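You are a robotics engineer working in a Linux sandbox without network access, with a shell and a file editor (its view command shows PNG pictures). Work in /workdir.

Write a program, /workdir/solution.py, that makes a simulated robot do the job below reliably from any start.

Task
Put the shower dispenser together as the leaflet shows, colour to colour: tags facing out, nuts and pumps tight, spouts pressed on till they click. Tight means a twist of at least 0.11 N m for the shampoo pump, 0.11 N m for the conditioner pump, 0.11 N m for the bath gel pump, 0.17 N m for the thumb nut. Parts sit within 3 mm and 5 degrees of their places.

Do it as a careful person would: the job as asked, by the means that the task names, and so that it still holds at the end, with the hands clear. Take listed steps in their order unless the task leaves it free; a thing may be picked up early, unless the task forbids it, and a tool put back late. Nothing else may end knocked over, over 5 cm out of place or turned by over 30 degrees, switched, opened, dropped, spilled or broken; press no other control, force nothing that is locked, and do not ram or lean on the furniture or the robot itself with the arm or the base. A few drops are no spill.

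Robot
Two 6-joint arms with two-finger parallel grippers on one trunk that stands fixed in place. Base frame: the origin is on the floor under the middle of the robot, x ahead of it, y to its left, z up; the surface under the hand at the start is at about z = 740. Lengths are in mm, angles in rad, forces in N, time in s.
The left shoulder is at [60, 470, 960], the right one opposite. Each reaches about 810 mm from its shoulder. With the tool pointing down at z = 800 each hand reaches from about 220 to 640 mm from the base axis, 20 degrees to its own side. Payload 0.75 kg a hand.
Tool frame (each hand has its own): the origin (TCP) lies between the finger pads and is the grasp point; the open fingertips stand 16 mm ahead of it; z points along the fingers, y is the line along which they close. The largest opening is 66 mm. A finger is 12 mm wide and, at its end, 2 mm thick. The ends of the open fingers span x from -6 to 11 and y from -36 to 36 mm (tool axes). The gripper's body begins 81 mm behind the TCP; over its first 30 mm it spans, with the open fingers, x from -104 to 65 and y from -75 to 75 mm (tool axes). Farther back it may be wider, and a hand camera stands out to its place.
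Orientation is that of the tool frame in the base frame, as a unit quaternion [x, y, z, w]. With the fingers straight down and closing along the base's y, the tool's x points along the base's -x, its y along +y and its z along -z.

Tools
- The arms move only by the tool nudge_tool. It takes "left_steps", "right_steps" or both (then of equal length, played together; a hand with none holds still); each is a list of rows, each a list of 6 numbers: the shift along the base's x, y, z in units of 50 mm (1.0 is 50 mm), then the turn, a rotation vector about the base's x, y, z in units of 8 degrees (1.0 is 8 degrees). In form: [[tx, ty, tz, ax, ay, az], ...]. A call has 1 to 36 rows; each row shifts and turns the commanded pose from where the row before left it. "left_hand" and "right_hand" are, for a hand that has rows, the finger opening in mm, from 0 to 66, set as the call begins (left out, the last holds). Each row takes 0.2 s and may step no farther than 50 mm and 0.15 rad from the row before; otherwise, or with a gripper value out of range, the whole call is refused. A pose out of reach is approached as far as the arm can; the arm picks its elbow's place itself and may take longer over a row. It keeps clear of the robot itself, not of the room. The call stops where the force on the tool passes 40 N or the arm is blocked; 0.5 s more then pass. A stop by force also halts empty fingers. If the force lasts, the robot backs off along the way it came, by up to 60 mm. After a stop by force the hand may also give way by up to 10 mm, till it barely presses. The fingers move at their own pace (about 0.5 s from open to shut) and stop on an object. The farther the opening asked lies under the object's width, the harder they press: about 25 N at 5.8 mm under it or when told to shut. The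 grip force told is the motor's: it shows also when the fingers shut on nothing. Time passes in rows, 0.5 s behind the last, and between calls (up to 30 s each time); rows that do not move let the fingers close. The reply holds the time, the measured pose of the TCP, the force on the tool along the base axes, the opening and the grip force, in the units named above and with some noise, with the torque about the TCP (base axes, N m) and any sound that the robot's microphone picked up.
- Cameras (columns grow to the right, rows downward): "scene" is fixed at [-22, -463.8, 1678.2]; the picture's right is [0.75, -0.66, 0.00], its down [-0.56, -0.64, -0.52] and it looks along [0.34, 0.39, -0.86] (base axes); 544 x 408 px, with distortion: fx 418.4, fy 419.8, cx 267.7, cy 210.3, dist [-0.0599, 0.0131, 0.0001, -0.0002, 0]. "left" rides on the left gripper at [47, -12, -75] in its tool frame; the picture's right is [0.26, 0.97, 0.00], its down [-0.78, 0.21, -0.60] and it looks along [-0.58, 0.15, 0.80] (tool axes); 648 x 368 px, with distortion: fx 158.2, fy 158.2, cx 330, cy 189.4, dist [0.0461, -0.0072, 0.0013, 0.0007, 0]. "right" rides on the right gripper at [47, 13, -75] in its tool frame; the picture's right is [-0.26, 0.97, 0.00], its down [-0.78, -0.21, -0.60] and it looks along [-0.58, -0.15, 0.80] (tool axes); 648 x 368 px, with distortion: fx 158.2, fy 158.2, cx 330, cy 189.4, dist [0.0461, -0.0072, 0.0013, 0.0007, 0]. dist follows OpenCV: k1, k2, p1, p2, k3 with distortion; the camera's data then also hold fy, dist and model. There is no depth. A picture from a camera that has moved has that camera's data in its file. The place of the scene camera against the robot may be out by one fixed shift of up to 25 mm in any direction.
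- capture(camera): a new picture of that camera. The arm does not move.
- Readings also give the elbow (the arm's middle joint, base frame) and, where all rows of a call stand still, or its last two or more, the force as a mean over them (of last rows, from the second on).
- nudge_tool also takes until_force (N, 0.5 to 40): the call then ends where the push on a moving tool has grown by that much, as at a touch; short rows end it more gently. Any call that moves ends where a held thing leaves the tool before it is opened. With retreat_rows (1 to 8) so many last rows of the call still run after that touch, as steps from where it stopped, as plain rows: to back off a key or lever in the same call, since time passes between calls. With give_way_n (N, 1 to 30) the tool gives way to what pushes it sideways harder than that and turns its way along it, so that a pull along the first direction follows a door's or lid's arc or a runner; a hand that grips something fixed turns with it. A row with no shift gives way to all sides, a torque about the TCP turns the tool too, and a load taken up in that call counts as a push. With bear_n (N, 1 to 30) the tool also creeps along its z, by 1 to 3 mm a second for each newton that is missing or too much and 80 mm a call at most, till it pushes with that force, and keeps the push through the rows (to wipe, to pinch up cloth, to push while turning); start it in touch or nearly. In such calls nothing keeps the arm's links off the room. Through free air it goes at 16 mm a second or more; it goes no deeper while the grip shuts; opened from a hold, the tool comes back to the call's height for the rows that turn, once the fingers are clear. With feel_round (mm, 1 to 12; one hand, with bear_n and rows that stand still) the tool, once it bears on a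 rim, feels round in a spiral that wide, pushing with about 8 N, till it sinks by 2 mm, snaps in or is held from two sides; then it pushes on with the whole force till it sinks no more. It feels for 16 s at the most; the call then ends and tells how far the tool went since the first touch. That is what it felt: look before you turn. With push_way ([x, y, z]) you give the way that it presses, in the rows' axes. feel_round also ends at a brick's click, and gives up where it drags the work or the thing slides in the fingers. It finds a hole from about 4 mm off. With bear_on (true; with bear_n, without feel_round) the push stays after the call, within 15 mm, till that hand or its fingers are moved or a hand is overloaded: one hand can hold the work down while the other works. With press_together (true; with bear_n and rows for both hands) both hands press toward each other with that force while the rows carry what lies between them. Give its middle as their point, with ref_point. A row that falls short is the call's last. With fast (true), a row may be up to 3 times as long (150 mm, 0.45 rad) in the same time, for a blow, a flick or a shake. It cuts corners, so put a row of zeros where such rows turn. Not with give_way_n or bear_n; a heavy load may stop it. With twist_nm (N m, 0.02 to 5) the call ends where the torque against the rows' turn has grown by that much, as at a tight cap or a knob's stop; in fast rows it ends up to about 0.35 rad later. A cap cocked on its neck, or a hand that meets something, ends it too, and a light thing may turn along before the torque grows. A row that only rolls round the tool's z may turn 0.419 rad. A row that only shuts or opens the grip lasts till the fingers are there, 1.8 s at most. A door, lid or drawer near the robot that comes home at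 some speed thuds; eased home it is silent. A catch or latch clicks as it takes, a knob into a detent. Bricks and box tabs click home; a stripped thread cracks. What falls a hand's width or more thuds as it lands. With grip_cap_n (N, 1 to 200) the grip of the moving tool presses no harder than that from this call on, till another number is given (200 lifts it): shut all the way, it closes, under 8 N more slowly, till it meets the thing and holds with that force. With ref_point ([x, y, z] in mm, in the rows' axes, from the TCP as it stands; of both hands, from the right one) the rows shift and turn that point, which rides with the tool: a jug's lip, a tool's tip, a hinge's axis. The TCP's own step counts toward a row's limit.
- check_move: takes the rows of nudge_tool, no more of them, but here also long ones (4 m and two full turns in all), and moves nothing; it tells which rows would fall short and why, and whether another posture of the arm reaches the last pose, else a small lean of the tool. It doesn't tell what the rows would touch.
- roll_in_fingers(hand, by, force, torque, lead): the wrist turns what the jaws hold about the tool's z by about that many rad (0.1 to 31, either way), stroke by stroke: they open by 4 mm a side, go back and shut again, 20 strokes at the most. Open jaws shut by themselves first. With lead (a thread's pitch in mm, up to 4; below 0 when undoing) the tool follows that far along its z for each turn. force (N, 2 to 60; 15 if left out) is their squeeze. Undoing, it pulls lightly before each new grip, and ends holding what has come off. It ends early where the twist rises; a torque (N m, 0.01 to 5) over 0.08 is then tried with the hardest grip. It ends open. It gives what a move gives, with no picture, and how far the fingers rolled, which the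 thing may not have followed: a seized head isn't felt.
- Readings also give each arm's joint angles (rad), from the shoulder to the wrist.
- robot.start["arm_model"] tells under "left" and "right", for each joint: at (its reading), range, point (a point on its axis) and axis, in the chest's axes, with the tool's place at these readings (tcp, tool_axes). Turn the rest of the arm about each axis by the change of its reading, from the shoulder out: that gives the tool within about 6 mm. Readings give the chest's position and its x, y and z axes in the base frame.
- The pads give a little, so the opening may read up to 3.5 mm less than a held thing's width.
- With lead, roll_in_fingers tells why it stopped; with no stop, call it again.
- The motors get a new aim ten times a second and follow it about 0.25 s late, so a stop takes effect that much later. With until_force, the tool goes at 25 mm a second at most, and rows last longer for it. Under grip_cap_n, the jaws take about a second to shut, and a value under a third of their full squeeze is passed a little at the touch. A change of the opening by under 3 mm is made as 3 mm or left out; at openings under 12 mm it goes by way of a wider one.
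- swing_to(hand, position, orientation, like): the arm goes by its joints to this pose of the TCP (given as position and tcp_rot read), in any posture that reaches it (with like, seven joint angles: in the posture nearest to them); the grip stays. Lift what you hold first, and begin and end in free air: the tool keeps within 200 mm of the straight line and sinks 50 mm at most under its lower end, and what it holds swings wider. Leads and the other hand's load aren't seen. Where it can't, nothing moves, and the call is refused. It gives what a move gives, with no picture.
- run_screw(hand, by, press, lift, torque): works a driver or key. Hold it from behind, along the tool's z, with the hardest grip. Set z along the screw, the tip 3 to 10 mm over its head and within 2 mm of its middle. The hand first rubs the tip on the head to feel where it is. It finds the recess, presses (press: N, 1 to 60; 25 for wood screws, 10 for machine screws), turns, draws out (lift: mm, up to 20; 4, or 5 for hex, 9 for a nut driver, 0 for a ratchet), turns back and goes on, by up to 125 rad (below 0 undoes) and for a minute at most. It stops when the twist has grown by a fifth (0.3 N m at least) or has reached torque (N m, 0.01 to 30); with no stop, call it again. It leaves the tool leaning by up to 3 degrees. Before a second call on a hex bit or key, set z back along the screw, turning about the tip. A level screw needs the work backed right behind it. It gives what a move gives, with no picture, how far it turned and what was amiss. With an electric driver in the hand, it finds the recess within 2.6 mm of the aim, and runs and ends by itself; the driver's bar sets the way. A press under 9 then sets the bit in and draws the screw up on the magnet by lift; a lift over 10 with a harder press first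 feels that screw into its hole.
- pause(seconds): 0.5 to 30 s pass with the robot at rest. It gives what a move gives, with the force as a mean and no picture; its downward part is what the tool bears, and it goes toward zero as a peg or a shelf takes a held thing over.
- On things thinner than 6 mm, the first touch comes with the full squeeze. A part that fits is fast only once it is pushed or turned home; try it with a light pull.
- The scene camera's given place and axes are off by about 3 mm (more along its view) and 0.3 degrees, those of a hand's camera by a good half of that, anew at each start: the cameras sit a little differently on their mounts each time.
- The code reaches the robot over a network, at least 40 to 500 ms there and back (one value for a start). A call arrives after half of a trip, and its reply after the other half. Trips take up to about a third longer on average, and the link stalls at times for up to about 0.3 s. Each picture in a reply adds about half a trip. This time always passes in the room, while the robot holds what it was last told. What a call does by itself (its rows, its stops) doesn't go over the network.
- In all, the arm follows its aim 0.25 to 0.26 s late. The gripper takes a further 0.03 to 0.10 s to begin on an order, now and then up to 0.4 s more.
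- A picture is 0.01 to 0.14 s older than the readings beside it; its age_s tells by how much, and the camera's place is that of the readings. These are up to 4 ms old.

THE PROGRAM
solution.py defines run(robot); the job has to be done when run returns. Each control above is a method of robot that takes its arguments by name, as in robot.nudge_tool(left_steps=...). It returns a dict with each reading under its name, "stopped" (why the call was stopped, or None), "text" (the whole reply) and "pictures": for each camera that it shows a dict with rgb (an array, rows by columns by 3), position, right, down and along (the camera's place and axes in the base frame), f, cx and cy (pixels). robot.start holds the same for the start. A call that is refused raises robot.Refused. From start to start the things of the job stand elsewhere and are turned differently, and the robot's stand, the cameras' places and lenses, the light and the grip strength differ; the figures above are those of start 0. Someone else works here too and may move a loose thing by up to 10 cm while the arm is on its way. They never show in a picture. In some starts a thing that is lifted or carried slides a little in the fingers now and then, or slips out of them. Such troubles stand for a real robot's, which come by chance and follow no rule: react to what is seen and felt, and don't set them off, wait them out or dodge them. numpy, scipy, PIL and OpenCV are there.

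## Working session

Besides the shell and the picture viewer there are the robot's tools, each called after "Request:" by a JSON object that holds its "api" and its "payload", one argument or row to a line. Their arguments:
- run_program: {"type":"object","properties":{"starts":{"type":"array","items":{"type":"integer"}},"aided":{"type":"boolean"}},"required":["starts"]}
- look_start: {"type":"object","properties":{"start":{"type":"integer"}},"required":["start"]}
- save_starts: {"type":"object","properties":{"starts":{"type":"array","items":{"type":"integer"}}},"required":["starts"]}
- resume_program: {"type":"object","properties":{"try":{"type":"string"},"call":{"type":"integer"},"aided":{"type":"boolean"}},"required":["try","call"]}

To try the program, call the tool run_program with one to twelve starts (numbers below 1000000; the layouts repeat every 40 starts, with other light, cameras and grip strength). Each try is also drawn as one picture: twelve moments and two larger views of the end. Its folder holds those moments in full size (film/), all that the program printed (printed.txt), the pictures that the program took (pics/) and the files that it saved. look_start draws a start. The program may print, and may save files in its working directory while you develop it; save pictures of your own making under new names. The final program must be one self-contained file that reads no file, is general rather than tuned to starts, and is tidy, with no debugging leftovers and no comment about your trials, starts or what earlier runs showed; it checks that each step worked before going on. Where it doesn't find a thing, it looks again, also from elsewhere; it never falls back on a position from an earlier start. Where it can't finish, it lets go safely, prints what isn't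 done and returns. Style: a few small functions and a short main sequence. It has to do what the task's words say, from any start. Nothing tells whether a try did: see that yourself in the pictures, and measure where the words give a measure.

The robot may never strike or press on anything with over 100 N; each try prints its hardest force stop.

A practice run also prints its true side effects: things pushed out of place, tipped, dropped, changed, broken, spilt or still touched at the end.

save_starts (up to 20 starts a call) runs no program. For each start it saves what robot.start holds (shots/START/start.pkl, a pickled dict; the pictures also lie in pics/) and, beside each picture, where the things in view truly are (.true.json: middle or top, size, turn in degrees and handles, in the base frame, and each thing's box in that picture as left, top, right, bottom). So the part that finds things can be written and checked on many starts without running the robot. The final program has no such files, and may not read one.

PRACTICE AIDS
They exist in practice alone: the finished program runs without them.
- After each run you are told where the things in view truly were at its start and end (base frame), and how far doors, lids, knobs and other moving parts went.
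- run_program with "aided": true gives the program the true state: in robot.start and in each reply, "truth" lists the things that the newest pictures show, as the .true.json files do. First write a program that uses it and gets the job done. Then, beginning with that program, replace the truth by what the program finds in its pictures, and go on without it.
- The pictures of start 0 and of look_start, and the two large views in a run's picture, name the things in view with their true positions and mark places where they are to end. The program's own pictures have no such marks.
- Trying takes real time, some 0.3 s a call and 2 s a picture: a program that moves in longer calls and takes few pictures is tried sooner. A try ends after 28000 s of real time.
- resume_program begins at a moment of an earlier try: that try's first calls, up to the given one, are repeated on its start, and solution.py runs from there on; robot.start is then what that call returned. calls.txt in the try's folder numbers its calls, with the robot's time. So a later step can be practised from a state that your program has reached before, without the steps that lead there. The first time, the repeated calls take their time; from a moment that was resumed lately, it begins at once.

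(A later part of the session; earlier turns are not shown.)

```bash
cd /workdir; cat src/b_models.py src/f_bench.py
```

```text
from a_kin import *  # DEV

# ---------------------------------------------------------------- shapes of the parts


class Model:
    """A thing made of convex pieces, each given as (material, corner points)."""

    def __init__(self, pieces, step=2.0):
        self.pieces, self.corners = pieces, np.vstack([corners for _, corners in pieces])
        self.material = np.array([material for material, _ in pieces] + ["none"])
        planes, samples = [], []
        for k, (_, corners) in enumerate(pieces):
            hull = ConvexHull(corners)
            faces = hull.equations
            planes.append(np.unique(faces.round(4) + 0.0, axis=0))
            for (f, j), g in np.ndenumerate(hull.neighbors):
                if g > f and faces[f, :3] @ faces[g, :3] < 0.9995:
                    a, b = corners[np.delete(hull.simplices[f], j)]
                    n = max(1, round(norm(b - a) / step))
                    samples += [(k, *(a + (b - a) * (i + 0.5) / n), *unit(b - a), *faces[f], *faces[g]) for i in range(n)]
        self.first = np.cumsum([0] + [len(p) for p in planes[:-1]])
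        self.planes = np.vstack(planes)
        piece, self.points, self.tangent, self.face1, self.face2 = np.split(np.array(samples), [1, 4, 7, 11], 1)
        self.piece = piece[:, 0].astype(int)
        self.centre = (self.points.min(0) + self.points.max(0)) / 2
        self.radius = norm(self.points - self.centre, axis=1).max() + step

    def cast(self, eye, rays):
        """How far each ray goes before it meets the thing, and the piece that it meets (-1: none)."""
        slope = (rays @ self.planes[:, :3].T).astype(np.float32)
        slope[slope == 0] = 1e-9
        t = -(self.planes @ np.r_[eye, 1]).astype(np.float32) / slope
        enter = np.maximum.reduceat(np.where(slope < 0, t, 0), self.first, 1)
        leave = np.minimum.reduceat(np.where(slope > 0, t, np.inf), self.first, 1)
        enter[enter > leave] = np.inf
        depth = enter.min(1)
        return depth, np.where(np.isfinite(depth), enter.argmin(1), -1)

    def outline(self, eye, clear=0.012):
        """The samples where, seen from `eye`, a material ends; their outward directions; the material."""
        e = np.r_[eye, 1]
        i = np.flatnonzero((self.face1 @ e) * (self.face2 @ e) < 0)
        reach, rays = norm(self.points[i] - eye, axis=1), unit(self.points[i] - eye)
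        out = unit(np.cross(self.tangent[i], rays))
        out *= np.sign(np.sum(out * (self.face1[i, :3] + self.face2[i, :3]), 1))[:, None]
        (d0, inner), (d1, outer), (_, beyond) = (self.cast(eye, rays + out * s) for s in (-3e-4, 3e-4, clear))
        own, of = self.material[self.piece[i]], self.material
        ok = ((of[inner] == own) & ((inner == self.piece[i]) | (d0 > reach - 1)) & (of[outer] != own)
              & (of[beyond] == of[outer]) & (d1 > reach - 1.5) & (own != "unseen"))
        return i[ok], out[ok], own[ok]


def box(x0, x1, y0, y1, z0, z1):
    return np.array(list(product((x0, x1), (y0, y1), (z0, z1))), float)


def lathe(profile, x=0.0, y=0.0, sides=24):
    a = np.arange(sides) * 2 * np.pi / sides
    return np.vstack([np.c_[x + r * np.cos(a), y + r * np.sin(a), np.full(sides, z)] for r, z in profile])


def round_square(half, radius, z):
    return [((half - radius + radius * np.cos(a)) * sx, (half - radius + radius * np.sin(a)) * sy, z)
            for sx, sy, a in product((1, -1), (1, -1), np.linspace(0, np.pi / 2, 4))]


PITCH, POST, ROW, CLIP = 75.0, 128.0, 5.0, -46.3
BAY = {"green": -PITCH, "pink": 0.0, "yellow": PITCH}


def holder_shape():
    pieces = [("steel", box(-144.6, 144.6, -55, 54.6, 7.6, 7.9)), ("steel", box(-144.6, 144.6, 51.3, 54.6, 7.9, 84.8))]
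    for x, s in product(BAY.values(), (-1, 1)):
        pieces += [("black", box(x - 26.7, x + 26.7, ROW + s * 23.8, ROW + s * 26.7, 7.9, 27.7)),
                   ("black", box(x + s * 23.8, x + s * 26.7, ROW - 26.7, ROW + 26.7, 7.9, 27.7)),
                   ("black", box(x + s * 25.6, x + s * 28.9, CLIP - 5.9, CLIP + 5.9, 7.9, 22))]
        pieces += [("black", box(x + s * 20.1, x + s * 28.9, CLIP + t * 3, CLIP + t * 5.9, 7.9, 22)) for t in (-1, 1)]
    for x in (-POST, POST):
        pieces += [("bright", lathe([(6.6, 8), (6.6, 121.7)], x, ROW, 16)), ("unseen", lathe([(3, 121.7), (3, 138)], x, ROW, 8))]
    return pieces


def refill_shape(colour):
    body = round_square(21.6, 9.6, 0.5) + round_square(22.8, 9.6, 3) + round_square(22.8, 9.6, 104) + round_square(15.6, 12.6, 111.2)
    return [(colour, np.array(body)), (colour, lathe([(11.8, 111.2), (11.8, 137.2)]))]


def tag_shape(colour):
    return [(colour, np.r_[box(-25, 25, -2, 2, 1.8, 31.7), box(-23.2, 23.2, -2, 2, 0, 33.5)])]


def plate_shape():
    return ([("slate", box(-142, 142, -21.9, 21.9, 0, 6))]
            + [("bright", lathe([(13.9, 6), (13.9, 6.1)], x)) for x in BAY.values()]
            + [("black", lathe([(3.9, 6), (3.9, 6.1)], x, sides=12)) for x in (-POST, POST)])


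def nut_shape():
    return [("steel", lathe([(11.9, 10.2), (11.9, 11.5)])), ("black", lathe([(3.4, 11.6), (3.4, 11.7)], sides=12))]


def knurl_shape():
    """What shows of a nut that stands on its rim: its flat faces mirror the table."""
    ring = lathe([(10.9, 0), (10.9, 11.5)], sides=18)
    rib = np.r_[ring[[0, 1, 18, 19]], [[10.3, 1.8, 6]]]
    return [("steel", apply(spin, rib)) for spin in spins(18)] + [("none", ring * [0.998, 0.998, 1])]


def pump_shape(colour):
    """The origin is the middle of the collar's lower rim."""
    white = ([(6.7, 17.6), (6.7, 26)], [(3, 26), (3, 35.2)], [(5.2, 0), (5.2, -17.5), (2, -25.8)], [(2, -25.8), (2, -108)])
    return [(colour, lathe([(16.1, 0), (16.1, 16), (14.8, 17.6)]))] + [("white", lathe(p, sides=12)) for p in white]


def spout_shape(colour):
    root, bend, mouth = (apply(shift(0, -y, z) @ turn(0, tilt * DEG), lathe([(r, 0)], sides=8))
                         for r, y, z, tilt in ((3.3, 10, 15.8, 90), (2.8, 32.8, 15.8, 90), (2.5, 36.4, 12.2, 135)))
    return [(colour, lathe([(11.4, 0.3), (11.9, 19), (11.4, 20)])), (colour, np.r_[root, bend]), (colour, np.r_[bend, mouth])]


@lru_cache(None)
def fingers(opening):
    pieces = []
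    for s in (-1, 1):
        wedge = np.r_[box(-2.2, 8.4, 0.3, 2.1, 15.2, 15.2), box(20.2, 20.2, 7.3, 29.2, -45, -45), box(-29.7, -29.7, 8.5, 26.9, -57.4, -57.4)]
        knuckle = lathe([(10, 7.3), (10, 26.9)], 16.4, -50, 12)[:, [0, 2, 1]]
        for corners in (wedge, knuckle, box(-18.9, 18.3, 7.3, 26.9, -81, -56)):
            pieces.append(("black", (corners + [0, opening / 2, 0]) * [1, s, 1]))
    return Model(pieces, 1.0)


def spins(count):
    return [turn(2, 2 * np.pi * k / count) for k in range(count)]


PADS = shift(1.5, 0, 9)


def swung(in_hand, angle):
    return PADS @ turn(1, angle) @ inv(PADS) @ in_hand


def grips(point, width, yaws, leans, cost=0.0):
    """Ways to hold a part at a point: (cost, pose of the tool in the part's frame, width held)."""
    return [(cost, shift(*point) @ tool_down(yaw * DEG, lean * DEG) @ inv(PADS), width) for yaw, lean in product(yaws, range(-leans, leans + 1, 8))]


class Thing:
    """Something on the table.

    solids: upright blocks (x0, x1, y0, y1, z0, z1, r), grown sideways by r, that the hands keep off.
    grips, alike: how it can be held, and which turns leave it the same.
    askew: by how many degrees a hand may lean sideways while it lies low, since the shutting fingers will tilt it.
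    rests: how it can lie on the table, the usual way first; rock: how far it may be tilted from that.
    place: where it belongs, in the holder's frame; thread, pitch: how far and how fast it screws down to there.
    ledges: the heights above its seat at which it can catch on its way in; feel: how far round to feel for the opening.
    firm: a grip on less than this width will only do for moving it about the table; shallow: how far a grip may be raised.
    shy: what it costs to put it in with the camera below the hand, from where the holder is not seen.
    swing: by about what angle it may swing between the pads; proud: how far above its seat it counts as in.
    faint: the least share of its outline that shows when it sits right; tried: the holds chosen for it so far.
    """

    solids, grips, alike, rests, rock, step = (), (), spins(1), spins(1), 0.01, 1.2
    askew, firm, shy, ledges, feel, swing, proud, thread, pitch = (), 0, 2.5, (), 3.0, 0.12, 7.0, 0.0, 0.0
    faint, tried, shallow = 0.4, (), 6

    def __init__(self, name, place=None, *colour):
        self.name, self.place, self.model = name, place, Model(self.shape(*colour), self.step)
        self.pose, self.last_seen, self.seat, self.not_at = None, None, None, []
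        self.turned, self.missed, self.done = 0.0, 0, False

    def lose(self):
        """Note that the thing is not where it was thought to be."""
        self.last_seen, self.pose, self.seat = self.pose, None, None
        self.not_at.append(self.last_seen)

    def looks(self, pose):
        return self.model

    def whole_turn(self):
        return 2 * np.pi * self.thread / self.pitch

    def turned_like(self, pose, other):
        """Of the poses that look the same as this one, that which is nearest to the other."""
        angle, step = yaw_of(inv(pose) @ other), 2 * np.pi / len(self.alike)
        return pose @ turn(2, angle if step < 1 else step * round(angle / step))

    def top(self, pose):
        return (self.model.corners @ pose[2, :3]).max() + pose[2, 3]

    def bottom(self, pose):
        return (self.model.corners @ pose[2, :3]).min(initial=0) + pose[2, 3]


class Holder(Thing):
    shape, step = staticmethod(holder_shape), 2.5
    solids = ([(-145, 145, -55, 55, 0, 8, 0), (-145, 145, 51, 55, 0, 86, 0)]
              + [(x, x, ROW, ROW, 0, z, r) for x in (-POST, POST) for z, r in ((122, 6.5), (138, 3))]
              + [(x + d - 4.5, x + d + 4.5, CLIP - 6, CLIP + 6, 0, 22, 0) for x in BAY.values() for d in (-24.5, 24.5)])
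    grips = (sum((grips((x, ROW, 18), 4, (90, 270), 48) for x in (-100, -25, 25, 100)), [])
             + sum((grips((x, -20, 18), 4, (0, 180), 48) for x in BAY.values()), [])
             + sum((grips((x, ROW, z), 13, range(0, 360, 20), 56, z / 20) for x in (-POST, POST) for z in (35, 65)), [])
             + sum((grips((x, 53, 60), 4, (0, 180), 48, 4) for x in (-120, 0, 120)), []))


class Dispenser:
    """The room that the holder takes up once the parts are on it."""

    solids = [*Holder.solids, (-142, 142, -19, 29, 0, 139, 0), (-POST + 36, POST - 36, -12, 22, 0, 178, 0)]


class Tag(Thing):
    shape = staticmethod(tag_shape)
    solids, ledges, feel, rock, shallow = [(-25, 25, -2.5, 2.5, 0, 34, 0)], [14.0], 2.2, 0.03, 9
    rests = [shift(z=5), shift()] + [shift(z=2) @ turn(0, side * DEG) for side in (-90, 90)]
    grips = (grips((0, 0, 26), 5, (0, 180), 64) + grips((0, 0, 27), 50, (90, 270), 96, 1)
             + [(cost, shift(x, 0, 16.75) @ turn(0, side * DEG) @ grip, width)
                for (cost, grip, width), x, side in product(grips((), 34, (0, 180), 48, 6), (0, -16, 16), (90, -90))])
    flips = [np.eye(4)] + [shift(z=16.75) @ turn(axis, np.pi) @ shift(z=-16.75) for axis in range(3)]

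    def turned_like(self, pose, other):
        return min((pose @ flip for flip in self.flips), key=lambda pose: norm(gap(pose, other)[3:]))


class Refill(Thing):
    shape = staticmethod(refill_shape)
    solids, alike, ledges = [(-14, 14, -14, 14, 0, 110, 9), (0, 0, 0, 0, 0, 138, 12.5)], spins(4), [20.0]
    firm, askew, rests = 46, (-24, -12, 12, 24), [shift(), shift(z=22.8) @ turn(1, 90 * DEG)]
    grips = (grips((0, 0, 95), 46, range(0, 360, 90), 88) + grips((0, 0, 127), 24, range(0, 360, 15), 56, 4)
             + sum((grips((0, 0, z), 46, range(0, 360, 90), 144, 3 + abs(z - 60) / 20) for z in (35, 60, 85)), []))


class Plate(Thing):
    shape = staticmethod(plate_shape)
    solids, alike, ledges, rests, faint = [(-142, 142, -22, 22, 0, 6, 0)], spins(2), [24.0], [shift(z=12), shift()], 0.25
    grips = grips((0, 0, 3), 44, (0, 180), 48) + sum((grips((x, 0, 4.5), 50, (90, 270), 32, 4) for x in (-PITCH / 2, PITCH / 2)), [])


class Nut(Thing):
    shape = staticmethod(nut_shape)
    solids, alike, ledges = [(0, 0, 0, 0, 0, 12, 12.5)], spins(18), [5.0]
    thread, pitch, twists, hold = 6.0, 1.0, (0.13, 0.23), (12, 24)
    on_rim, flip = shift(z=12) @ turn(1, 90 * DEG), shift(z=11.5) @ turn(0, np.pi)
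    grips = (grips((0, 0, 8.5), 24, range(0, 360, 20), 48)
             + [grip for grip in grips((0, 0, 7), 24, range(0, 360, 20), 88, 3) if grip[1][2, 2] > -0.6])
    askew, proud, knurl, upside_down = (-12, 12), 1.3, Model(knurl_shape(), 1.2), False

    @property
    def rests(self):
        return [shift(), self.on_rim][:1 if self.last_seen is None else 2]

    def looks(self, pose):
        return self.model if pose[2, 2] > 0.7 else self.knurl

    def turned_like(self, pose, other):
        return super().turned_like(pose @ self.flip if pose[:3, 2] @ other[:3, 2] < 0 and pose[2, 2] < 0.7 else pose, other)


class Pump(Thing):
    shape = staticmethod(pump_shape)
    solids = [(0, 0, 0, 0, z0, z1, r) for z0, z1, r in ((0, 17, 16.5), (-22, 26, 7), (-110, 36, 3))]
    alike, ledges, rests, rock = spins(24), [116.0, 9.0], [shift(z=16) @ turn(1, 85 * DEG)], 0.08
    thread, pitch, twists, hold = 6.0, 3.0, (0.11, 0.17), (11, 33)
    firm, shy, feel, swing = 33, 25.0, 5.0, 0.2
    grips = (sum((grips((0, 0, 8.5), 33, {roll, -roll, 180 + roll, 180 - roll}, 136, roll / 14) for roll in (0, 10, 20, 28)), [])
             + sum((grips((0, 0, z), 4, (-30, -15, 0, 15, 30, 150, 165, 180, 195, 210), 136, 5 - z / 40) for z in (-35, -55, -75, -95)), []))


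class Spout(Thing):
    shape = staticmethod(spout_shape)
    solids, ledges = [(0, 0, 0, 0, 0, 20, 12.5), (-3.5, 3.5, -38, 0, 10, 19, 0)], [9.0]
    rests = [shift()] + [shift(z=11.7) @ turn(1, way * DEG) @ turn(2, way * DEG / 6) for way in (90, -90)]
    grips = grips((0, 0, 11), 24, (90, 270), 88) + grips((0, 0, 11), 24, (50, 70, 110, 130, 230, 250, 290, 310), 56, 0.7)
    askew, proud, shy = (-22, -11, 11, 22), 3.5, 8.0


class Fixture(Thing):
    """Something that is only in the way."""

    material, step, alike = "white", 4.0, spins(2)

    def shape(self):
        return [(self.material, lathe([(r, block[4]), (r, block[5])]) if r else box(*block)) for *block, r in self.solids]


class PumpStand(Fixture):
    solids = [(-85, 85, -35, 35, 0, 4, 0), (-85, 85, -20, 20, 116, 120, 0), (-85, -81, -20, 20, 4, 116, 0), (81, 85, -20, 20, 4, 116, 0)]
    grips = (sum((grips((x, 0, 117), 40, (0, 180), 48, abs(x) / 50) for x in (-60, 0, 60)), [])
             + sum((grips((x, y, 35), 4, (90, 270), 56, 3) for x in (-83, 83) for y in (-8, 8)), []))
    first_pose = None


class TagStand(Fixture):
    material, solids = "steel", [(-110, 110, -20, 20, 0, 5, 0), (-110, 110, -8, 8, 5, 14, 0)]


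class PlateRest(Fixture):
    solids = [(x, x + 10, y0, y1, 0, z, 0) for x in (-45, 35) for y0, y1, z in ((-30, 30, 12), (-30, -24, 20), (24, 30, 20))]


class Roll(Fixture):
    solids, alike = [(0, 0, 0, 0, 0, 230, 56)], spins(24)


class Leaflet(Fixture):
    material, alike = "steel", spins(1)
    solids = [(-211, 211, z * 0.49 - 2, 195, 0, z + 20, 0) for z in range(0, 261, 19)]

    def shape(self):
        return [(self.material, apply(turn(0, -26 * DEG), box(-210, 210, 0, 2, 0, 297)))]


HOLDER = Model(holder_shape(), 2.5)  # DEV
from e_plan import *  # DEV

# ---------------------------------------------------------------- what is where

PRODUCT = {"green": "shampoo", "pink": "conditioner", "yellow": "bath gel"}
MIDDLE_OF_TABLE, NEAR_SIDE = (180, 750, -400, 400), (100, 450, -600, 600)
HOLDER_VIEWS = ((50, 15, 0, 0), (30, 10, 55, 0), (90, 30, 45, 45), (70, 30, 0, 0), (30, 10, -55, 0), (90, 30, -45, -45))
TABLE_VIEWS = ((270, 130), (420, 130), (560, 150), (570, 450), (420, 450), (260, 450))


class Bench:
    """The two arms and all that is known of the things on the table."""

    def __init__(self, robot):
        def three(kind, y, z):
            return [kind(f"{PRODUCT[colour]} {kind.__name__.lower()}", shift(x, y, z), colour) for colour, x in BAY.items()]
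        self.robot, self.calibration, self.waiting, self.edge, self.trouble = robot, Calibration(), [], 0.0, None
        self.arms = [Arm(robot, side, self.calibration) for side in SHOULDER]
        self.holder, self.plate = Holder("holder", np.eye(4)), Plate("lock plate", shift(0, ROW, 121.5))
        self.stand, self.plate_rest = PumpStand("pump stand"), PlateRest("plate rest")
        tags, refills, pumps, spouts = three(Tag, CLIP, 8), three(Refill, ROW, 8), three(Pump, ROW, 132), three(Spout, ROW, 158)
        nuts = [Nut("thumb nut", shift(x, ROW, 127.5)) for x in (-POST, POST)]
        self.steps = [tags, refills, [self.plate], nuts, pumps, spouts]
        self.things = [self.holder, Leaflet("leaflet"), Roll("roll"), self.stand, self.plate, self.plate_rest,
                       TagStand("tag stand"), *refills, *pumps, *spouts, *tags, *nuts]

    def known(self, *but):
        """The things whose poses are known; those that sit on the holder go with it."""
        for thing in self.things:
            if thing.seat is not None:
                thing.pose = self.calibration.holder() @ thing.seat
        return [thing for thing in self.things if thing.pose is not None and thing not in but]

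    def built(self):
        return self.holder, *(thing for thing in self.things if thing.done)

    def room(self, *but):
        return Room([(thing, thing.pose) for thing in self.known(*but)], self.edge)

    def loose_parts(self):
        return [thing for thing in self.known() if thing.place is not None and thing.seat is None]

    def view(self, picture, *but):
        """A picture as a view of the base frame, with all that may hide a thing in it."""
        frame = inv(self.calibration.camera(picture))
        return picture, frame, picture.screens + [(thing.model, frame @ thing.pose) for thing in self.known(*but)]


def move(bench, arm, q, opening=None):
    """Take an arm, with what it holds, to some joint readings. The fingers move on the way if they have room for it."""
    room, wanted = bench.room(), opening if opening and arm.held is None else arm.opening
    widths = sorted({wanted, arm.opening}, key=lambda width: -min(8, room.clearance(arm, arm.q, width)) - 2 * (width == wanted))
    for tries, width in product((0, 2000), widths) if q is not None else ():
        path = route(room, arm, arm.q, q, width, arm.held, arm.in_hand, tries)
        if path:
            arm.parked = False
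            arm.follow(path, opening=None if width == arm.opening else width)
            if width != wanted:
                arm.jaws(wanted)
            return
    raise Trouble(f"the {arm.side} arm finds no clear way")


def park(bench, but=None):
    for arm in bench.arms:
        if not arm.parked and arm is not but:
            move(bench, arm, home(arm))
            arm.parked = True


def travel(bench, arm, q, opening=None):
    """Move an arm once the other has made way."""
    park(bench, arm)
    move(bench, arm, q, opening)


def bearing(arm, point):
    return np.arctan2(*(point[:2] - SHOULDER[arm.side][:2])[::-1])


def look_from(bench, places, opening=14):
    """A picture from the first of some (arm, tool pose) that can be got to: a list of one, or of none."""
    room = bench.room()
    for arm, tool in places:
        q = arm.joints(tool, [0.1, 0.1, 0.1, 0.1, 0.15, 0.1])
        if q is not None and room.clearance(arm, q, opening) > 15 and route(room, arm, arm.q, q, opening, arm.held, arm.in_hand):
            travel(bench, arm, q, opening)
            return [arm.look()]
    return []


def stances(arm, spot, yaw, lean=0, aside=0.0):
    """Poses of a hand at a spot, leaning out more and more."""
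    return [(arm, shift(*spot) @ tool_down(yaw, lean * DEG, bearing(arm, spot) + aside)) for lean in range(lean, 66, 8)]


def look_at(bench, point, normal):
    """A close picture of a point, from the side that a normal tells, with nothing in between."""
    places = [(arm, shift(*point) @ tool_down(yaw * DEG, lean * DEG, bearing(arm, point)) @ shift(0.66 * far, 0, -far))
              for arm, far, yaw, lean in product(bench.arms, (65, 110, 170), range(0, 360, 20), (0, 15, 30, 45, 60))]
    sights = np.array([apply(tool, arm.mount[:3, 3]) - point for arm, tool in places])
    costs = norm(sights, axis=1) / 40 - 12 * np.minimum(unit(sights) @ normal, 0.65) + sights[:, 0] / 200
    costs += [leaning(tool) + arm.parked + norm(point - SHOULDER[arm.side]) / 100 for arm, tool in places]
    for thing in bench.known():
        depth, _ = thing.model.cast(apply(inv(thing.pose), point), unit(sights) @ thing.pose[:3, :3])
        costs += 8 * (depth > 30) * (depth < norm(sights, axis=1))
    return look_from(bench, [places[k] for k in np.argsort(costs)], 66)


@lru_cache(1)
def joined(things):
    """One model of the holder and the parts on it."""
    return Model([(material, apply(thing.place, corners)) for thing in things for material, corners in thing.model.pieces], 2.5)


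def fit_holder(bench, view, guesses, reaches=(10, 8, 6, 4, 3, 2)):
    """The holder's pose in the camera's frame, from the best of some guesses in the base frame."""
    picture, frame, screens = view
    fits = [Fit([(picture, np.eye(4), screens)], joined(bench.built()), frame @ guess, [10] * 3 + [0.06] * 3, reaches) for guess in guesses]
    return max(fits, key=Fit.worth)


def sight_holder(bench, picture, camera):
    """Where one picture shows the holder: a list of one pose, or of none.

    It looks much the same one bay to either side, so that is tried too.
    """
    found, view = Finder([picture], [camera], MIDDLE_OF_TABLE).scan(bench.holder, np.eye(4), 2), (picture, inv(camera), None)
    guesses = [pose @ spin @ shift(y=y) for (_, pose), spin, y in product(found, spins(2), (-12, 0, 12))]
    if bench.holder.seat is not None:
        guesses += [bench.calibration.holder() @ shift(x, y) for x, y in product((-22, 0, 22), repeat=2)]
    fit = fit_holder(bench, view, guesses)
    fit = fit_holder(bench, view, [camera @ fit.pose @ shift(x) for x in BAY.values()])
    note('sight holder', fit.share, fit.count, six_of(camera @ fit.pose) / UNITS)  # DEV
    return [camera @ fit.pose] if fit.share > 0.6 and fit.count > 80 else []


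def watch_holder(bench, picture, anywhere=False):
    """Refine the calibration by a picture of the holder. Tells whether it was there; None if too little of it is in view."""
    calibration, view = bench.calibration, bench.view(picture, *bench.built())
    guesses = sight_holder(bench, picture, calibration.camera(picture)) if anywhere else [calibration.holder()]
    if not guesses:
        return False
    fit = fit_holder(bench, view, guesses, (6, 4, 3, 2))
    if fit.share < 0.68:
        wide = fit_holder(bench, view, guesses + [guesses[0] @ shift(*12 * spin[:2, 0]) for spin in spins(4)])
        fit = wide if wide.worth() > max(0.48, fit.worth() + 0.1) else fit
    if fit.worth() < 0.4:
        note('holder unseen', fit.share, fit.count, fit.shown)  # DEV
        return False if fit.shown > 100 and fit.share < 0.33 else None
    calibration.loosen_joints(picture.arm.side)
    calibration.learn(lambda x: inv(calibration.camera(picture, x)) @ calibration.holder(x), fit)
    return True


def find_holder_again(bench):
    """Look where the holder has got to."""
    for normal in (UP, *-np.eye(3)[:2], np.eye(3)[1]):
        for picture in look_at(bench, apply(bench.calibration.holder(), (0, -40, 130)), normal):
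            bench.calibration.loosen_holder(20)
            if watch_holder(bench, picture, True) or watch_holder(bench, picture):
                return
    raise Trouble("the holder is not to be seen")


def check_holder(bench, picture, crept=0.5):
    before = bench.calibration.holder()
    bench.calibration.loosen_holder(crept)
    if watch_holder(bench, picture) is False or norm(gap(before, bench.calibration.holder())[:2]) > 15:
        raise Moved("the holder is not where it was")


def watch_fingers(bench, picture):
    """Refine the camera's place on the hand by how it shows the fingers."""
    def expected(x=None):
        return inv(bench.calibration.mount(picture.arm, x))
    model = picture.screens[0][0]
    bench.calibration.learn(expected, Fit([(picture, np.eye(4), [])], model, expected(), [1.5] * 3 + [0.003] * 3, (10, 6, 4, 3, 2)))
    picture.screens = [(model, expected())]


def calibrate(bench, arm):
    """Look at the holder from several sides, to learn where the hand truly is."""
    good = 0
    for back, lean, yaw, aside in HOLDER_VIEWS * 2:
        centre = bench.calibration.holder()[:3, 3]
        way, beyond = bearing(arm, centre), max(0, norm((centre - SHOULDER[arm.side])[:2]) - 670)
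        spot = centre + apply(turn(2, way) @ shift(-beyond) @ turn(2, aside * DEG), (-back, 0, 200))
        for picture in look_from(bench, stances(arm, spot, way + yaw * DEG, lean, aside * DEG), 66 if good % 3 else 30):
            watch_fingers(bench, picture)
            good += bool(good and watch_holder(bench, picture) or watch_holder(bench, picture, True))
        if good == len(HOLDER_VIEWS):
            return
    if good < 3:
        raise Trouble(f"the {arm.side} camera does not show the holder")


def table_views(bench, arm):
    out = np.sign(SHOULDER[arm.side][1])
    for x, y in TABLE_VIEWS:
        yield from look_from(bench, stances(arm, np.array([x, y * out, 980]), -15 * DEG * out))


def find_holder(bench, picture):
    """Find roughly where the holder stands, by the scene camera's picture or else by the hands' cameras."""
    for view in chain([picture], *(table_views(bench, arm) for arm in bench.arms)):
        for pose in sight_holder(bench, view, view.given):
            bench.holder.seat = np.eye(4)
            return bench.calibration.loosen_holder(30, pose)
    raise Trouble("the holder is not to be seen")


def find_things(bench, pictures, things, area):
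    """Look for some things in pictures: first the plain cases, lying the usual way, then the others."""
    finder = Finder(pictures, [bench.calibration.camera(picture) for picture in pictures], area)
    for thing in bench.known():
        finder.rule_out(thing)
    for (least, ways), thing in product([(0.62, 1), (0.7, None), (0.44, None), (0.25, None)][:4 if len(pictures) > 2 else 2], things):
        if thing.pose is None and least == 0.44 and thing.last_seen is not None and thing.model.material[0] in BAY:
            thing.pose = finder.find_propped(thing, bench.known())
        if thing.pose is None:
            thing.pose = finder.find(thing, thing.rests[:ways], bench.known(), least)
            if thing.pose is not None:
                note('found', thing.name, finder.last, six_of(thing.pose) / UNITS)  # DEV
                finder.rule_out(thing)


def take_stock(bench):
    """Look over the whole table for everything that is not on the holder."""
    pictures = [picture for arm in bench.arms[::-1] for picture in table_views(bench, arm)]
    loose = [thing for thing in bench.things if thing.seat is None and thing is not bench.plate_rest]
    for thing in loose:
        thing.pose = thing.pose if isinstance(thing, Fixture) else None
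    bench.edge = Finder(pictures, list(map(bench.calibration.camera, pictures)), NEAR_SIDE).table_edge()
    note('edge', bench.edge)  # DEV
    find_things(bench, pictures, loose, (bench.edge - 15, 920, -635, 650))


def get_bearings(bench):
    park(bench)
    find_holder(bench, Picture(bench.robot.capture(camera="scene")["pictures"]["scene"]))
    for arm in bench.arms:
        calibrate(bench, arm)
    take_stock(bench)
    if bench.plate.pose is not None:
        bench.plate_rest.pose = bench.plate.pose @ inv(Plate.rests[0])
```

```bash
cd /workdir; cat src/e_plan.py
```

```text
from d_arm import *  # DEV

# ---------------------------------------------------------------- keeping clear

GRIPPER_BLOCKS = ((-19, 19, -75.5, 75.5, -99, -78), (-36, 19, -21, 21, -135, -88), (-112, -60, -25, 25, -136, -94),
                  (-60, -36, -12, 12, -135, -114), (19, 66, -28, 28, -94, -69), (-32, 32, -32, 32, -200, -135))
ROBOT_BASE = (-300, 168, -650, 650, 0, 833, 0)
BASE_MARGIN, MARGIN = 11.0, np.array([0.1, 0.035, 0.1, 0.1, 0.08, 0.1])
PARKED_HAND = {"left": (120, 390, 390, 600, 1070, 1400, 0), "right": (120, 390, -600, -390, 1070, 1400, 0)}


def skin(corners, step=9.0):
    """Points all over the hull of some corners."""
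    points = []
    for a, b, c in corners[ConvexHull(corners).simplices]:
        n = int(max(norm(a - b), norm(b - c), norm(c - a)) / step) + 1
        points += [a + (b - a) * i / n + (c - a) * j / n for i in range(n + 1) for j in range(n + 1 - i)]
    points = np.r_[corners, points]
    return points[np.unique((points / step * 1.3).round(), axis=0, return_index=True)[1]]


@lru_cache(None)
def gripper_skin(opening):
    wedge = np.r_[box(-4, 9, 0, 2.5, 16, 16), box(26, 26, 6, 29, -43, -56), box(-29, -29, 6, 29, -50, -58), box(-19, 19, 7, 28, -76, -76)]
    pair = [skin((wedge + [0, opening / 2, 0]) * [1, s, 1], 6.0) for s in (-1, 1)]
    return np.vstack(pair + [skin(box(*block), 12.0) for block in GRIPPER_BLOCKS])


def in_reach(arm, tool):
    return norm(tool[:3, 3] - tool[:3, 2] * HAND - SHOULDER[arm.side]) < UPPER + FOREARM


def leaning(tool):
    return 1.2 * np.arccos(min(1, -tool[2, 2]))


class Room:
    """What a hand has to keep off: the robot itself, and some things, given as (thing, pose); and the x of the table's edge."""

    def __init__(self, poses, edge=0.0):
        self.poses, self.edge = poses, edge
        placed = [(np.eye(4), s) for s in (*PARKED_HAND.values(), ROBOT_BASE)]
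        placed += [(pose, s) for thing, pose in poses for s in thing.solids]
        solids = np.array([s for _, s in placed], float)
        self.half, self.grown = (solids[:, 1:6:2] - solids[:, 0:6:2]) / 2, solids[:, 6]
        self.into = np.array([inv(pose @ shift(*c)) for (pose, _), c in zip(placed, solids[:, 0:6:2] + self.half)])
        self.strains = {}

    def distances(self, points, which):
        into = self.into[which]
        out = np.maximum(abs(into[:, :3, :3] @ points.T + into[:, :3, 3:]) - self.half[which][:, :, None], 0) ** 2
        return np.sqrt(np.maximum(np.sqrt(out[:, 0] + out[:, 1]) - self.grown[which][:, None], 0) ** 2 + out[:, 2])

    def distance(self, points, side="left", cap=40.0):
        """How far each point is from the nearest solid, as far as one arm is concerned."""
        near = self.distances(points[::max(1, len(points) // 50)], slice(None)).min(1) < cap + 30
        near[list(PARKED_HAND).index(side)] = False
        return self.distances(points, near).min(0, initial=cap)

    def clearances(self, arm, q, opening, load=None):
        """How far the hand, the forearm and a load (points in the tool's frame) stay from everything: two figures.

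        In the first the fingertips count as farther off than they are, since in a grasp they are meant to come close.
        """
        f = arm.calibration.trunk(arm.side) @ frames(arm.side, q + arm.calibration.bend(arm.side, q))
        hand = gripper_skin(2 * round(opening / 2))
        points = apply(f[6], hand)
        if points[:, 0].min() < ROBOT_BASE[1] + 50:
            over = np.maximum(apply(forward(arm.side, q), hand)[:, ::2] - ROBOT_BASE[1::4], 0)
            if norm(over, axis=1).min() < BASE_MARGIN:
                return np.zeros(2)
        free = np.minimum(self.distance(points, arm.side, 30), points[:, 2] - TABLE)
        least = self.distance(np.linspace(f[2, :3, 3], f[3, :3, 3], 10), arm.side, 68).min() - 38
        if load is not None:
            points = apply(f[6], load)
            least = min(least, self.distance(points, arm.side).min(), points[:, 2].min() - TABLE)
        return np.minimum(least, [(free * np.interp(hand[:, 2], [-20, 5], [1, 5])).min(), free.min()])

    def clearance(self, arm, q, opening):
        return self.clearances(arm, q, opening)[0]

    def strain(self, arm, tool, opening, way):
        """What speaks against coming to a tool pose from `way` off; infinite where it cannot be done."""
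        if not in_reach(arm, tool):
            return np.inf
        key = (arm.side, opening, (np.r_[tool.ravel(), way].round(2) + 0.0).tobytes())
        if key not in self.strains:
            self.strains[key], path, free = np.inf, [], np.inf
            for offset in (0 * way, way / 2, way, -3 * UP):
                path.append(arm.joints(shift(*offset) @ tool, MARGIN))
                if path[-1] is None or abs(path[-1] - path[0]).max() > 1.0:
                    return np.inf
            for q in path[:3]:
                free = min(free, self.clearance(arm, q, opening))
                if free < 2.5:
                    return np.inf
            _, _, elbow, _, wrist, _ = np.min(path, 0)
            stretch = np.maximum(0, [path[0][1] - 1.1, 0.95 - path[0][2], 0.75 - elbow, 0.6 - wrist]) @ [40, 5, 8, 6]
            self.strains[key] = 12 / free + stretch + 0.15 * abs(path[0][[3, 5]]).sum() + leaning(tool)
        return self.strains[key]


def load_points(thing, pose):
    return apply(pose, thing.model.points[::max(1, len(thing.model.points) // 250)])


def home(arm, x=270):
    out = np.sign(SHOULDER[arm.side][1])
    return inverse(arm.side, shift(x, 500 * out, 1090) @ tool_down(-0.5 * out))


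def ways_up(arm, q):
    """Stops that lead from some joint readings up into free air, ever higher."""
    yield [q]
    tool = forward(arm.side, q)
    for height in (45, 100, 170, 250):
        wrist = tool[:3, 3] - tool[:3, 2] * HAND - SHOULDER[arm.side] + height * UP
        inward = min(0, np.sqrt(max(598 ** 2 - wrist[2] ** 2, 150 ** 2)) - norm(wrist[:2])) * unit(wrist[:2])
        stop = inverse(arm.side, shift(*inward, height) @ tool)
        if stop is not None and abs(stop - q).max() < 1.8:
            yield [q, np.clip(stop, JOINT_LOW + 0.03, JOINT_HIGH - 0.03)]


def wander(arm, trees, clear, tries):
    """Grow two trees of ways by random steps till they can be joined; gives the stops from one root to the other."""
    rng = np.random.default_rng(0)
    for k in range(tries):
        own, other = trees[k % 3 // 2], trees[1 - k % 3 // 2]
        way = own[rng.integers(len(own), size=2).max()]
        step = rng.normal(size=6) * np.repeat(rng.random(2) * [80, 0.5], 3)
        q = arm.joints(moved(arm.tool(way[-1]), step))
        if q is not None and abs(q - way[-1]).max() < 1.5 and clear([way[-1], q]):
            own += [way + up for up in islice(ways_up(arm, q), 0, None, 3) if clear(up)]
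            meet = min(other, key=lambda way: norm(way[-1] - own[-1][-1]) * rng.uniform(1, 1.5))
            if clear([own[-1][-1], meet[-1]]):
                rest, stops = (own[-1] + meet[::-1])[::1 if own is trees[0] else -1], []
                while len(rest) > 1:
                    stops.append(rest[0])
                    rest = rest[max((j for j in range(2, len(rest)) if clear([rest[0], rest[j]])), default=1):]
                return stops + rest
    return None


def route(room, arm, start, goal, opening, thing=None, in_hand=None, tries=0):
    """Joint readings, one a row, that lead clear of everything from start to goal; None if none are found."""
    load = None if thing is None else load_points(thing, in_hand)
    ends = [(forward(arm.side, q)[:3, 3], room.clearances(arm, q, opening, load)) for q in (start, goal)]
    upright = isinstance(thing, Refill) and max(tilt_of(forward(arm.side, q) @ in_hand) for q in (start, goal)) + 0.25

    @lru_cache(None)
    def leg(a, b, straight=False):
        if a > b:
            return leg(b, a) and leg(b, a)[::-1]
        rows, since = [np.array(a)], 0.0
        for q in arm.sweep(np.array(a), np.array(b), 10.5, straight) or [None]:
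            if q is None or upright and tilt_of(forward(arm.side, q) @ in_hand) > upright:
                return None if straight else leg(a, b, True)
            at, free = forward(arm.side, q)[:3, 3], room.clearances(arm, q, opening, load)
            if any(free < np.minimum(*(0.7 * own + 0.06 * norm(at - end) - 1 for end, own in ends)).clip(max=12 if tries else 18)):
                return None
            since += 10.5
            if since >= min(42, 1.6 * free[1]):
                rows, since = rows + [q], 0.0
        return rows + [np.array(b)] * (since > 0)

    def clear(stops):
        return all(leg(tuple(a), tuple(b)) for a, b in zip(stops, stops[1:]))

    trees = [list(filter(clear, ways_up(arm, q))) for q in (start, goal)]
    ways = sorted(product(enumerate(trees[0]), enumerate(trees[1])), key=lambda pair: pair[0][0] + pair[1][0])
    ways = (out + middle + into[::-1] for middle, ((_, out), (_, into)) in product(([], [home(arm, 400)], [home(arm)]), ways))
    stops = next(filter(clear, ways), None) or wander(arm, trees, clear, tries)
    return stops and [q for a, b in zip(stops, stops[1:]) for q in leg(tuple(a), tuple(b))[1:]]


# ---------------------------------------------------------------- choosing hand and grip

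Hold = namedtuple("Hold", "cost arm grip width pose way then", defaults=[None] * 3)
SET_DOWN = 6.5
WIDE, NARROW = 16, 10


def way_up(thing, pose, grip, ledges=()):
    """The rise from a grip that takes the fingers clear of the thing, and the thing clear of its ledges."""
    return UP * max(thing.top(pose) - pose[2] @ grip[:, 3] + 45, max(ledges, default=0) + 20)


def ranked(room, holds, spare):
    """Those of some holds that an open hand can come to, each with its strain added, the cheapest first."""
    queue = [(hold.cost + leaning(hold.pose @ hold.grip) + 0.4, False, k) for k, hold in enumerate(holds)]
    heapify(queue)
    while queue:
        cost, final, k = heappop(queue)
        hold = holds[k]
        if final:
            yield hold._replace(cost=cost)
        else:
            strain = room.strain(hold.arm, hold.pose @ hold.grip, min(66, hold.width + spare), hold.way)
            if strain < np.inf:
                heappush(queue, (hold.cost + strain, True, k))


def all_holds(arms, thing):
    return [Hold(cost, arm, grip, width) for (cost, grip, width), arm in product(thing.grips, arms)]


def fresh_holds(arms, thing):
    """All holds of a thing; those like one that has been chosen again and again cost more."""
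    def repeats(hold):
        return sum(old.arm is hold.arm and norm((old.grip - hold.grip)[:3, :3]) < 0.5 for old in thing.tried)
    return [hold._replace(cost=hold.cost + 1.5 * max(0, repeats(hold) - 1)) for hold in all_holds(arms, thing)]


def takes(room, holds, thing, pose):
    """Those of the holds by which a thing can be taken from a pose, from above or along the fingers.

    A grip is made a little shallower where the fingertips would meet what the thing lies on.
    """
    pose = shift(z=max(0, TABLE - thing.bottom(pose))) @ pose
    options = []
    for hold, askew in product(holds, (0, *thing.askew) if thing.top(pose) < TABLE + 90 else [0]):
        tool = pose @ hold.grip @ PADS @ turn(0, askew * DEG) @ inv(PADS)
        if tool[2, 2] < -0.5 and in_reach(hold.arm, tool):
            half = min(66, hold.width + WIDE) / 2 + 2.5
            tips = apply(tool, box(-4, 9, -half, half, 16, 16)[::2]) + np.arange(thing.shallow + 1)[:, None, None] * UP
            free = np.minimum(room.distance(tips.reshape(-1, 3), cap=2).reshape(-1, 4), tips[:, :, 2] - TABLE).min(1)
            for rise in np.flatnonzero(free > 0.9)[:1]:
                grip = inv(pose) @ shift(z=rise) @ pose @ hold.grip
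                first = Hold(hold.cost + rise ** 2 / 16 + abs(askew) / 4, hold.arm, grip, hold.width, shift(z=rise) @ tool @ inv(grip), way_up(thing, pose, grip))
                options += [first] + [first._replace(cost=first.cost + 2, way=10 * UP - 55 * tool[:3, 2])] * int(tool[2, 2] > -0.95)
    return ranked(room, options, WIDE)


def puts(room, holds, thing, goal, ledges=()):
    """Those of the holds by which a thing can be put down at a goal, or in a pose that looks the same."""
    goals, ways = [goal @ spin for spin in thing.alike], [way_up(thing, goal, hold.grip, ledges) for hold in holds]
    return ranked(room, [Hold(*hold[:4], pose, way, hold) for hold, way in zip(holds, ways) for pose in goals
                         if pose[2] @ hold.grip[:, 2] < 0.1], NARROW)


def free_spots(room, thing, rest, near):
    """Poses just above the bare table with room around them, those near to a point first."""
    rest = shift(*-apply(rest, thing.model.centre)[:2]) @ rest
    yaws = np.arange(0, 2 * np.pi / (len(thing.alike) if rest[2, 2] > 0.9 else 1), np.pi / 4)
    spots = []
    for x, y, yaw in product(range(225, 600, 35), range(-525, 526, 35), yaws):
        pose = on_table(x, y, yaw, SET_DOWN) @ rest
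        points = load_points(thing, pose)[::10]
        free = min(room.distance(np.r_[points, points + 70 * UP], cap=60).min(), points[:, 0].min() - room.edge - 25)
        if free > 18:
            spots.append((np.hypot(x - near[0], 2 * (y - near[1])) / 2 - 3 * free, pose))
    return [pose for _, pose in sorted(spots, key=itemgetter(0))]


def usual_holds(arms, thing):
    return [hold for hold in all_holds(arms, thing) if hold.cost <= 2]


def set_downs(room, holds, thing, onward, near):
    """Ways to set a thing down on the table so that one of the onward holds can take it again, if possible upright."""
    found = []
    for rest in (rest for rest in thing.rests if holds and onward and thing.bottom(rest) < 2):
        for k, spot in enumerate(free_spots(room, thing, rest, near)[:400] if not found else ()):
            for put in islice(puts(room, holds[:12], thing, spot), 1):
                found += [put._replace(cost=put.cost + take.cost + 3) for take in islice(takes(room, onward, thing, shift(z=-SET_DOWN) @ spot), 1)]
            if k > 40 and len(found) > 15:
                break
    return sorted(found, key=itemgetter(0))[:6]


def transfers(room, arms, holds, thing, goal):
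    """Ways to bring a held thing to a goal, or else to a spot where it can be gripped anew, the best first."""
    def direct(some, count):
        firm = [hold._replace(cost=hold.cost + thing.shy * max(0, -hold.grip[2, 0])) for hold in some if hold.width > thing.firm - 6]
        return list(islice(puts(room, firm, thing, goal, thing.ledges), count))

    found = direct(holds, 6)
    if not found or found[0].cost > 11:
        onward = [put for hold in usual_holds(arms, thing) for put in direct([hold], 1)]
        found += set_downs(room, holds, thing, onward, (250, 0))
    return sorted(found, key=itemgetter(0)) or set_downs(room, holds, thing, usual_holds(arms, thing), (350, 0))


def best_stroke(room, arms, thing, place):
    """How to turn a part on its thread with the least ado: (worth, arm, grip, first angle, last angle)."""
    height, width = thing.hold
    angles, best = np.arange(-24, 25) * 15 * DEG, (0,)
    for lean, arm in product(range(0, 61, 6), arms):
        grip = shift(z=height + 3 * ramp(lean, 0, 30)) @ tool_down(0, lean * DEG) @ shift(z=-PADS[2, 3])
        low, last = None, None
        for angle in angles if best[0] < (6 if lean < 12 else 3.2) / (1 + lean / 40) else ():
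            tool = place @ turn(2, angle) @ grip
            q = arm.joints(tool) if room.strain(arm, tool, width + NARROW, 30 * UP) < 8 else None
            low = angle if q is None or last is None or abs(q - last).max() > 0.6 else max(low, angle - 5.5)
            last = q
            best = max(best, ((angle - low) / (1 + lean / 40), arm, grip, angle, low), key=itemgetter(0))
    return best


# ---------------------------------------------------------------- making room


AWKWARD = 11.0
FOOTPRINT = np.array(list(product(np.linspace(-145, 145, 25), np.linspace(-55, 55, 10), [5.0])))


def covered(poses, part):
    """Whether one of some things lies on a part."""
    return Room(poses).distance(load_points(part, shift(z=12) @ part.pose)).min() == 0


def take_cost(arms, poses, part):
    """How awkward it is to take a part from among some other things."""
    if covered([(thing, pose) for thing, pose in poses if isinstance(thing, Pump)], part):
        return 50.0
    return next(takes(Room(poses), fresh_holds(arms, part), part, part.pose), [99.0])[0]


def dragged(pose, point, pull):
    """The poses that the holder goes through when it is dragged by one of its points."""
    poses, count = [pose], int(norm(pull) / 14) + 1
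    for _ in range(count):
        x, y, _ = poses[-1][:3, :3] @ point
        spin = (x * pull[1] - y * pull[0]) / count / (x * x + y * y + 140 ** 2)
        poses.append(moved(poses[-1], [pull[0] / count + spin * y, pull[1] / count - spin * x, 0, 0, 0, spin]))
    return poses


def remoteness(pose, parts):
    """How badly the places of some parts lie for the hands, with the holder at a pose. The plate is hard to hand over."""
    total = max(0, 270 - apply(pose, FOOTPRINT)[:, 0].min()) / 10
    for part in parts:
        far = [norm((pose @ part.place)[:2, 3] - shoulder[:2]) for shoulder in SHOULDER.values()]
        if isinstance(part, Plate) or len(parts) == 1:
            total += np.interp(far[int(part.pose[1, 3] < 0)], [560, 630, 1000], [0, 8, 160])
        else:
            total += max(0, min(far) - 575) / (8 if isinstance(part, Nut) else 25)
    return total


def in_the_way(parts, way):
    """Those of some loose parts that the holder meets on a way, or comes too close to at its end."""
    passed, reached = (cKDTree(np.vstack([apply(pose, FOOTPRINT)[:, :2] for pose in poses])) for poses in (way, way[-1:]))
    spots = {part: load_points(part, part.pose)[::4, :2] for part in parts}
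    return [part for part in parts if passed.query(spots[part])[0].min() < 7 or len(way) > 1 and reached.query(spots[part])[0].min() < 18]


def pulls(room, arms, holder, parts):
    """Ways to drag the holder, the best for fitting some parts first: (cost, hold, poses on the way)."""
    fixed = Room([(thing, pose) for thing, pose in room.poses if isinstance(thing, (Fixture, Plate))])
    free = min(14, fixed.distance(apply(holder.pose, FOOTPRINT)).min() - 1)
    loose = [thing for thing, _ in room.poses if thing.place is not None and thing.seat is None]
    holds = {(hold.arm, round(hold.grip[0, 3] / 100)): hold for hold in list(takes(room, all_holds(arms, holder), holder, holder.pose))[::-1]}
    queue = []
    for length, angle, hold in product((30, 60, 90, 130, 180), range(0, 360, 20), holds.values()):
        way = dragged(holder.pose, hold.grip[:3, 3], apply(turn(2, angle * DEG), (length, 0, 0)))
        if apply(way[-1], FOOTPRINT)[:, 0].min() > room.edge + 30:
            heappush(queue, (remoteness(way[-1], parts) + 3 + length / 150 + hold.cost / 5, False, len(queue), hold, way))
    while queue:
        cost, final, k, hold, way = heappop(queue)
        if final:
            yield cost, hold, way
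        elif all(fixed.distance(apply(pose, FOOTPRINT)).min() > free for pose in way) and can_drag(room, holder, hold, way):
            heappush(queue, (cost + 3 * len(in_the_way(loose, way)), True, k, hold, way))


def can_drag(room, thing, hold, way):
    """Whether a hand can go along with a thing and what sits on it."""
    def then(step):
        return Room([(other, step @ pose if other is thing or thing.seat is not None and other.seat is not None else pose) for other, pose in room.poses])
    return all(then(pose @ inv(way[0])).strain(hold.arm, pose @ hold.grip, hold.width + NARROW, hold.way) < 9 for pose in way[:0:-3])


def slides(room, arms, stand, goals):
    """For those of some poses to which a hand can slide the pump stand: (hold, poses on the way)."""
    holds = list(islice(takes(room, all_holds(arms, stand), stand, stand.pose), 30))
    for way in ([stand.pose, *line(stand.pose, goal, 12)] for goal in goals):
        yield from islice(((hold, way) for hold in holds if can_drag(room, stand, hold, way)), 1)


def stand_shifts(room, arms, stand, part):
    """Ways to slide the pump stand aside, so that a part is easier to take: (cost, hold, poses on the way)."""
    others = [(thing, pose) for thing, pose in room.poses if thing not in (stand, part)]
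    around, found = Room([*others, (part, part.pose)]), []
    goals = [moved(stand.first_pose, [*apply(turn(2, angle * DEG), (length, 0, 0)), 0, 0, yaw * DEG])
             for (length, yaw), angle in product(((35, 0), (35, 18), (35, -18), (75, 0), (120, 0)), range(0, 360, 30))]
    for hold, way in slides(room, arms, stand, goals):
        touches = [(around.distance(load_points(stand, pose)) < 4).sum() for pose in way]
        cost = max(touches) - touches[0] + norm(gap(stand.first_pose, way[-1]) * [1, 1, 0, 0, 0, 100]) / 20
        found.append((take_cost(arms, [*others, (stand, way[-1])], part) + cost, hold, way))
    return sorted(found, key=itemgetter(0))
```

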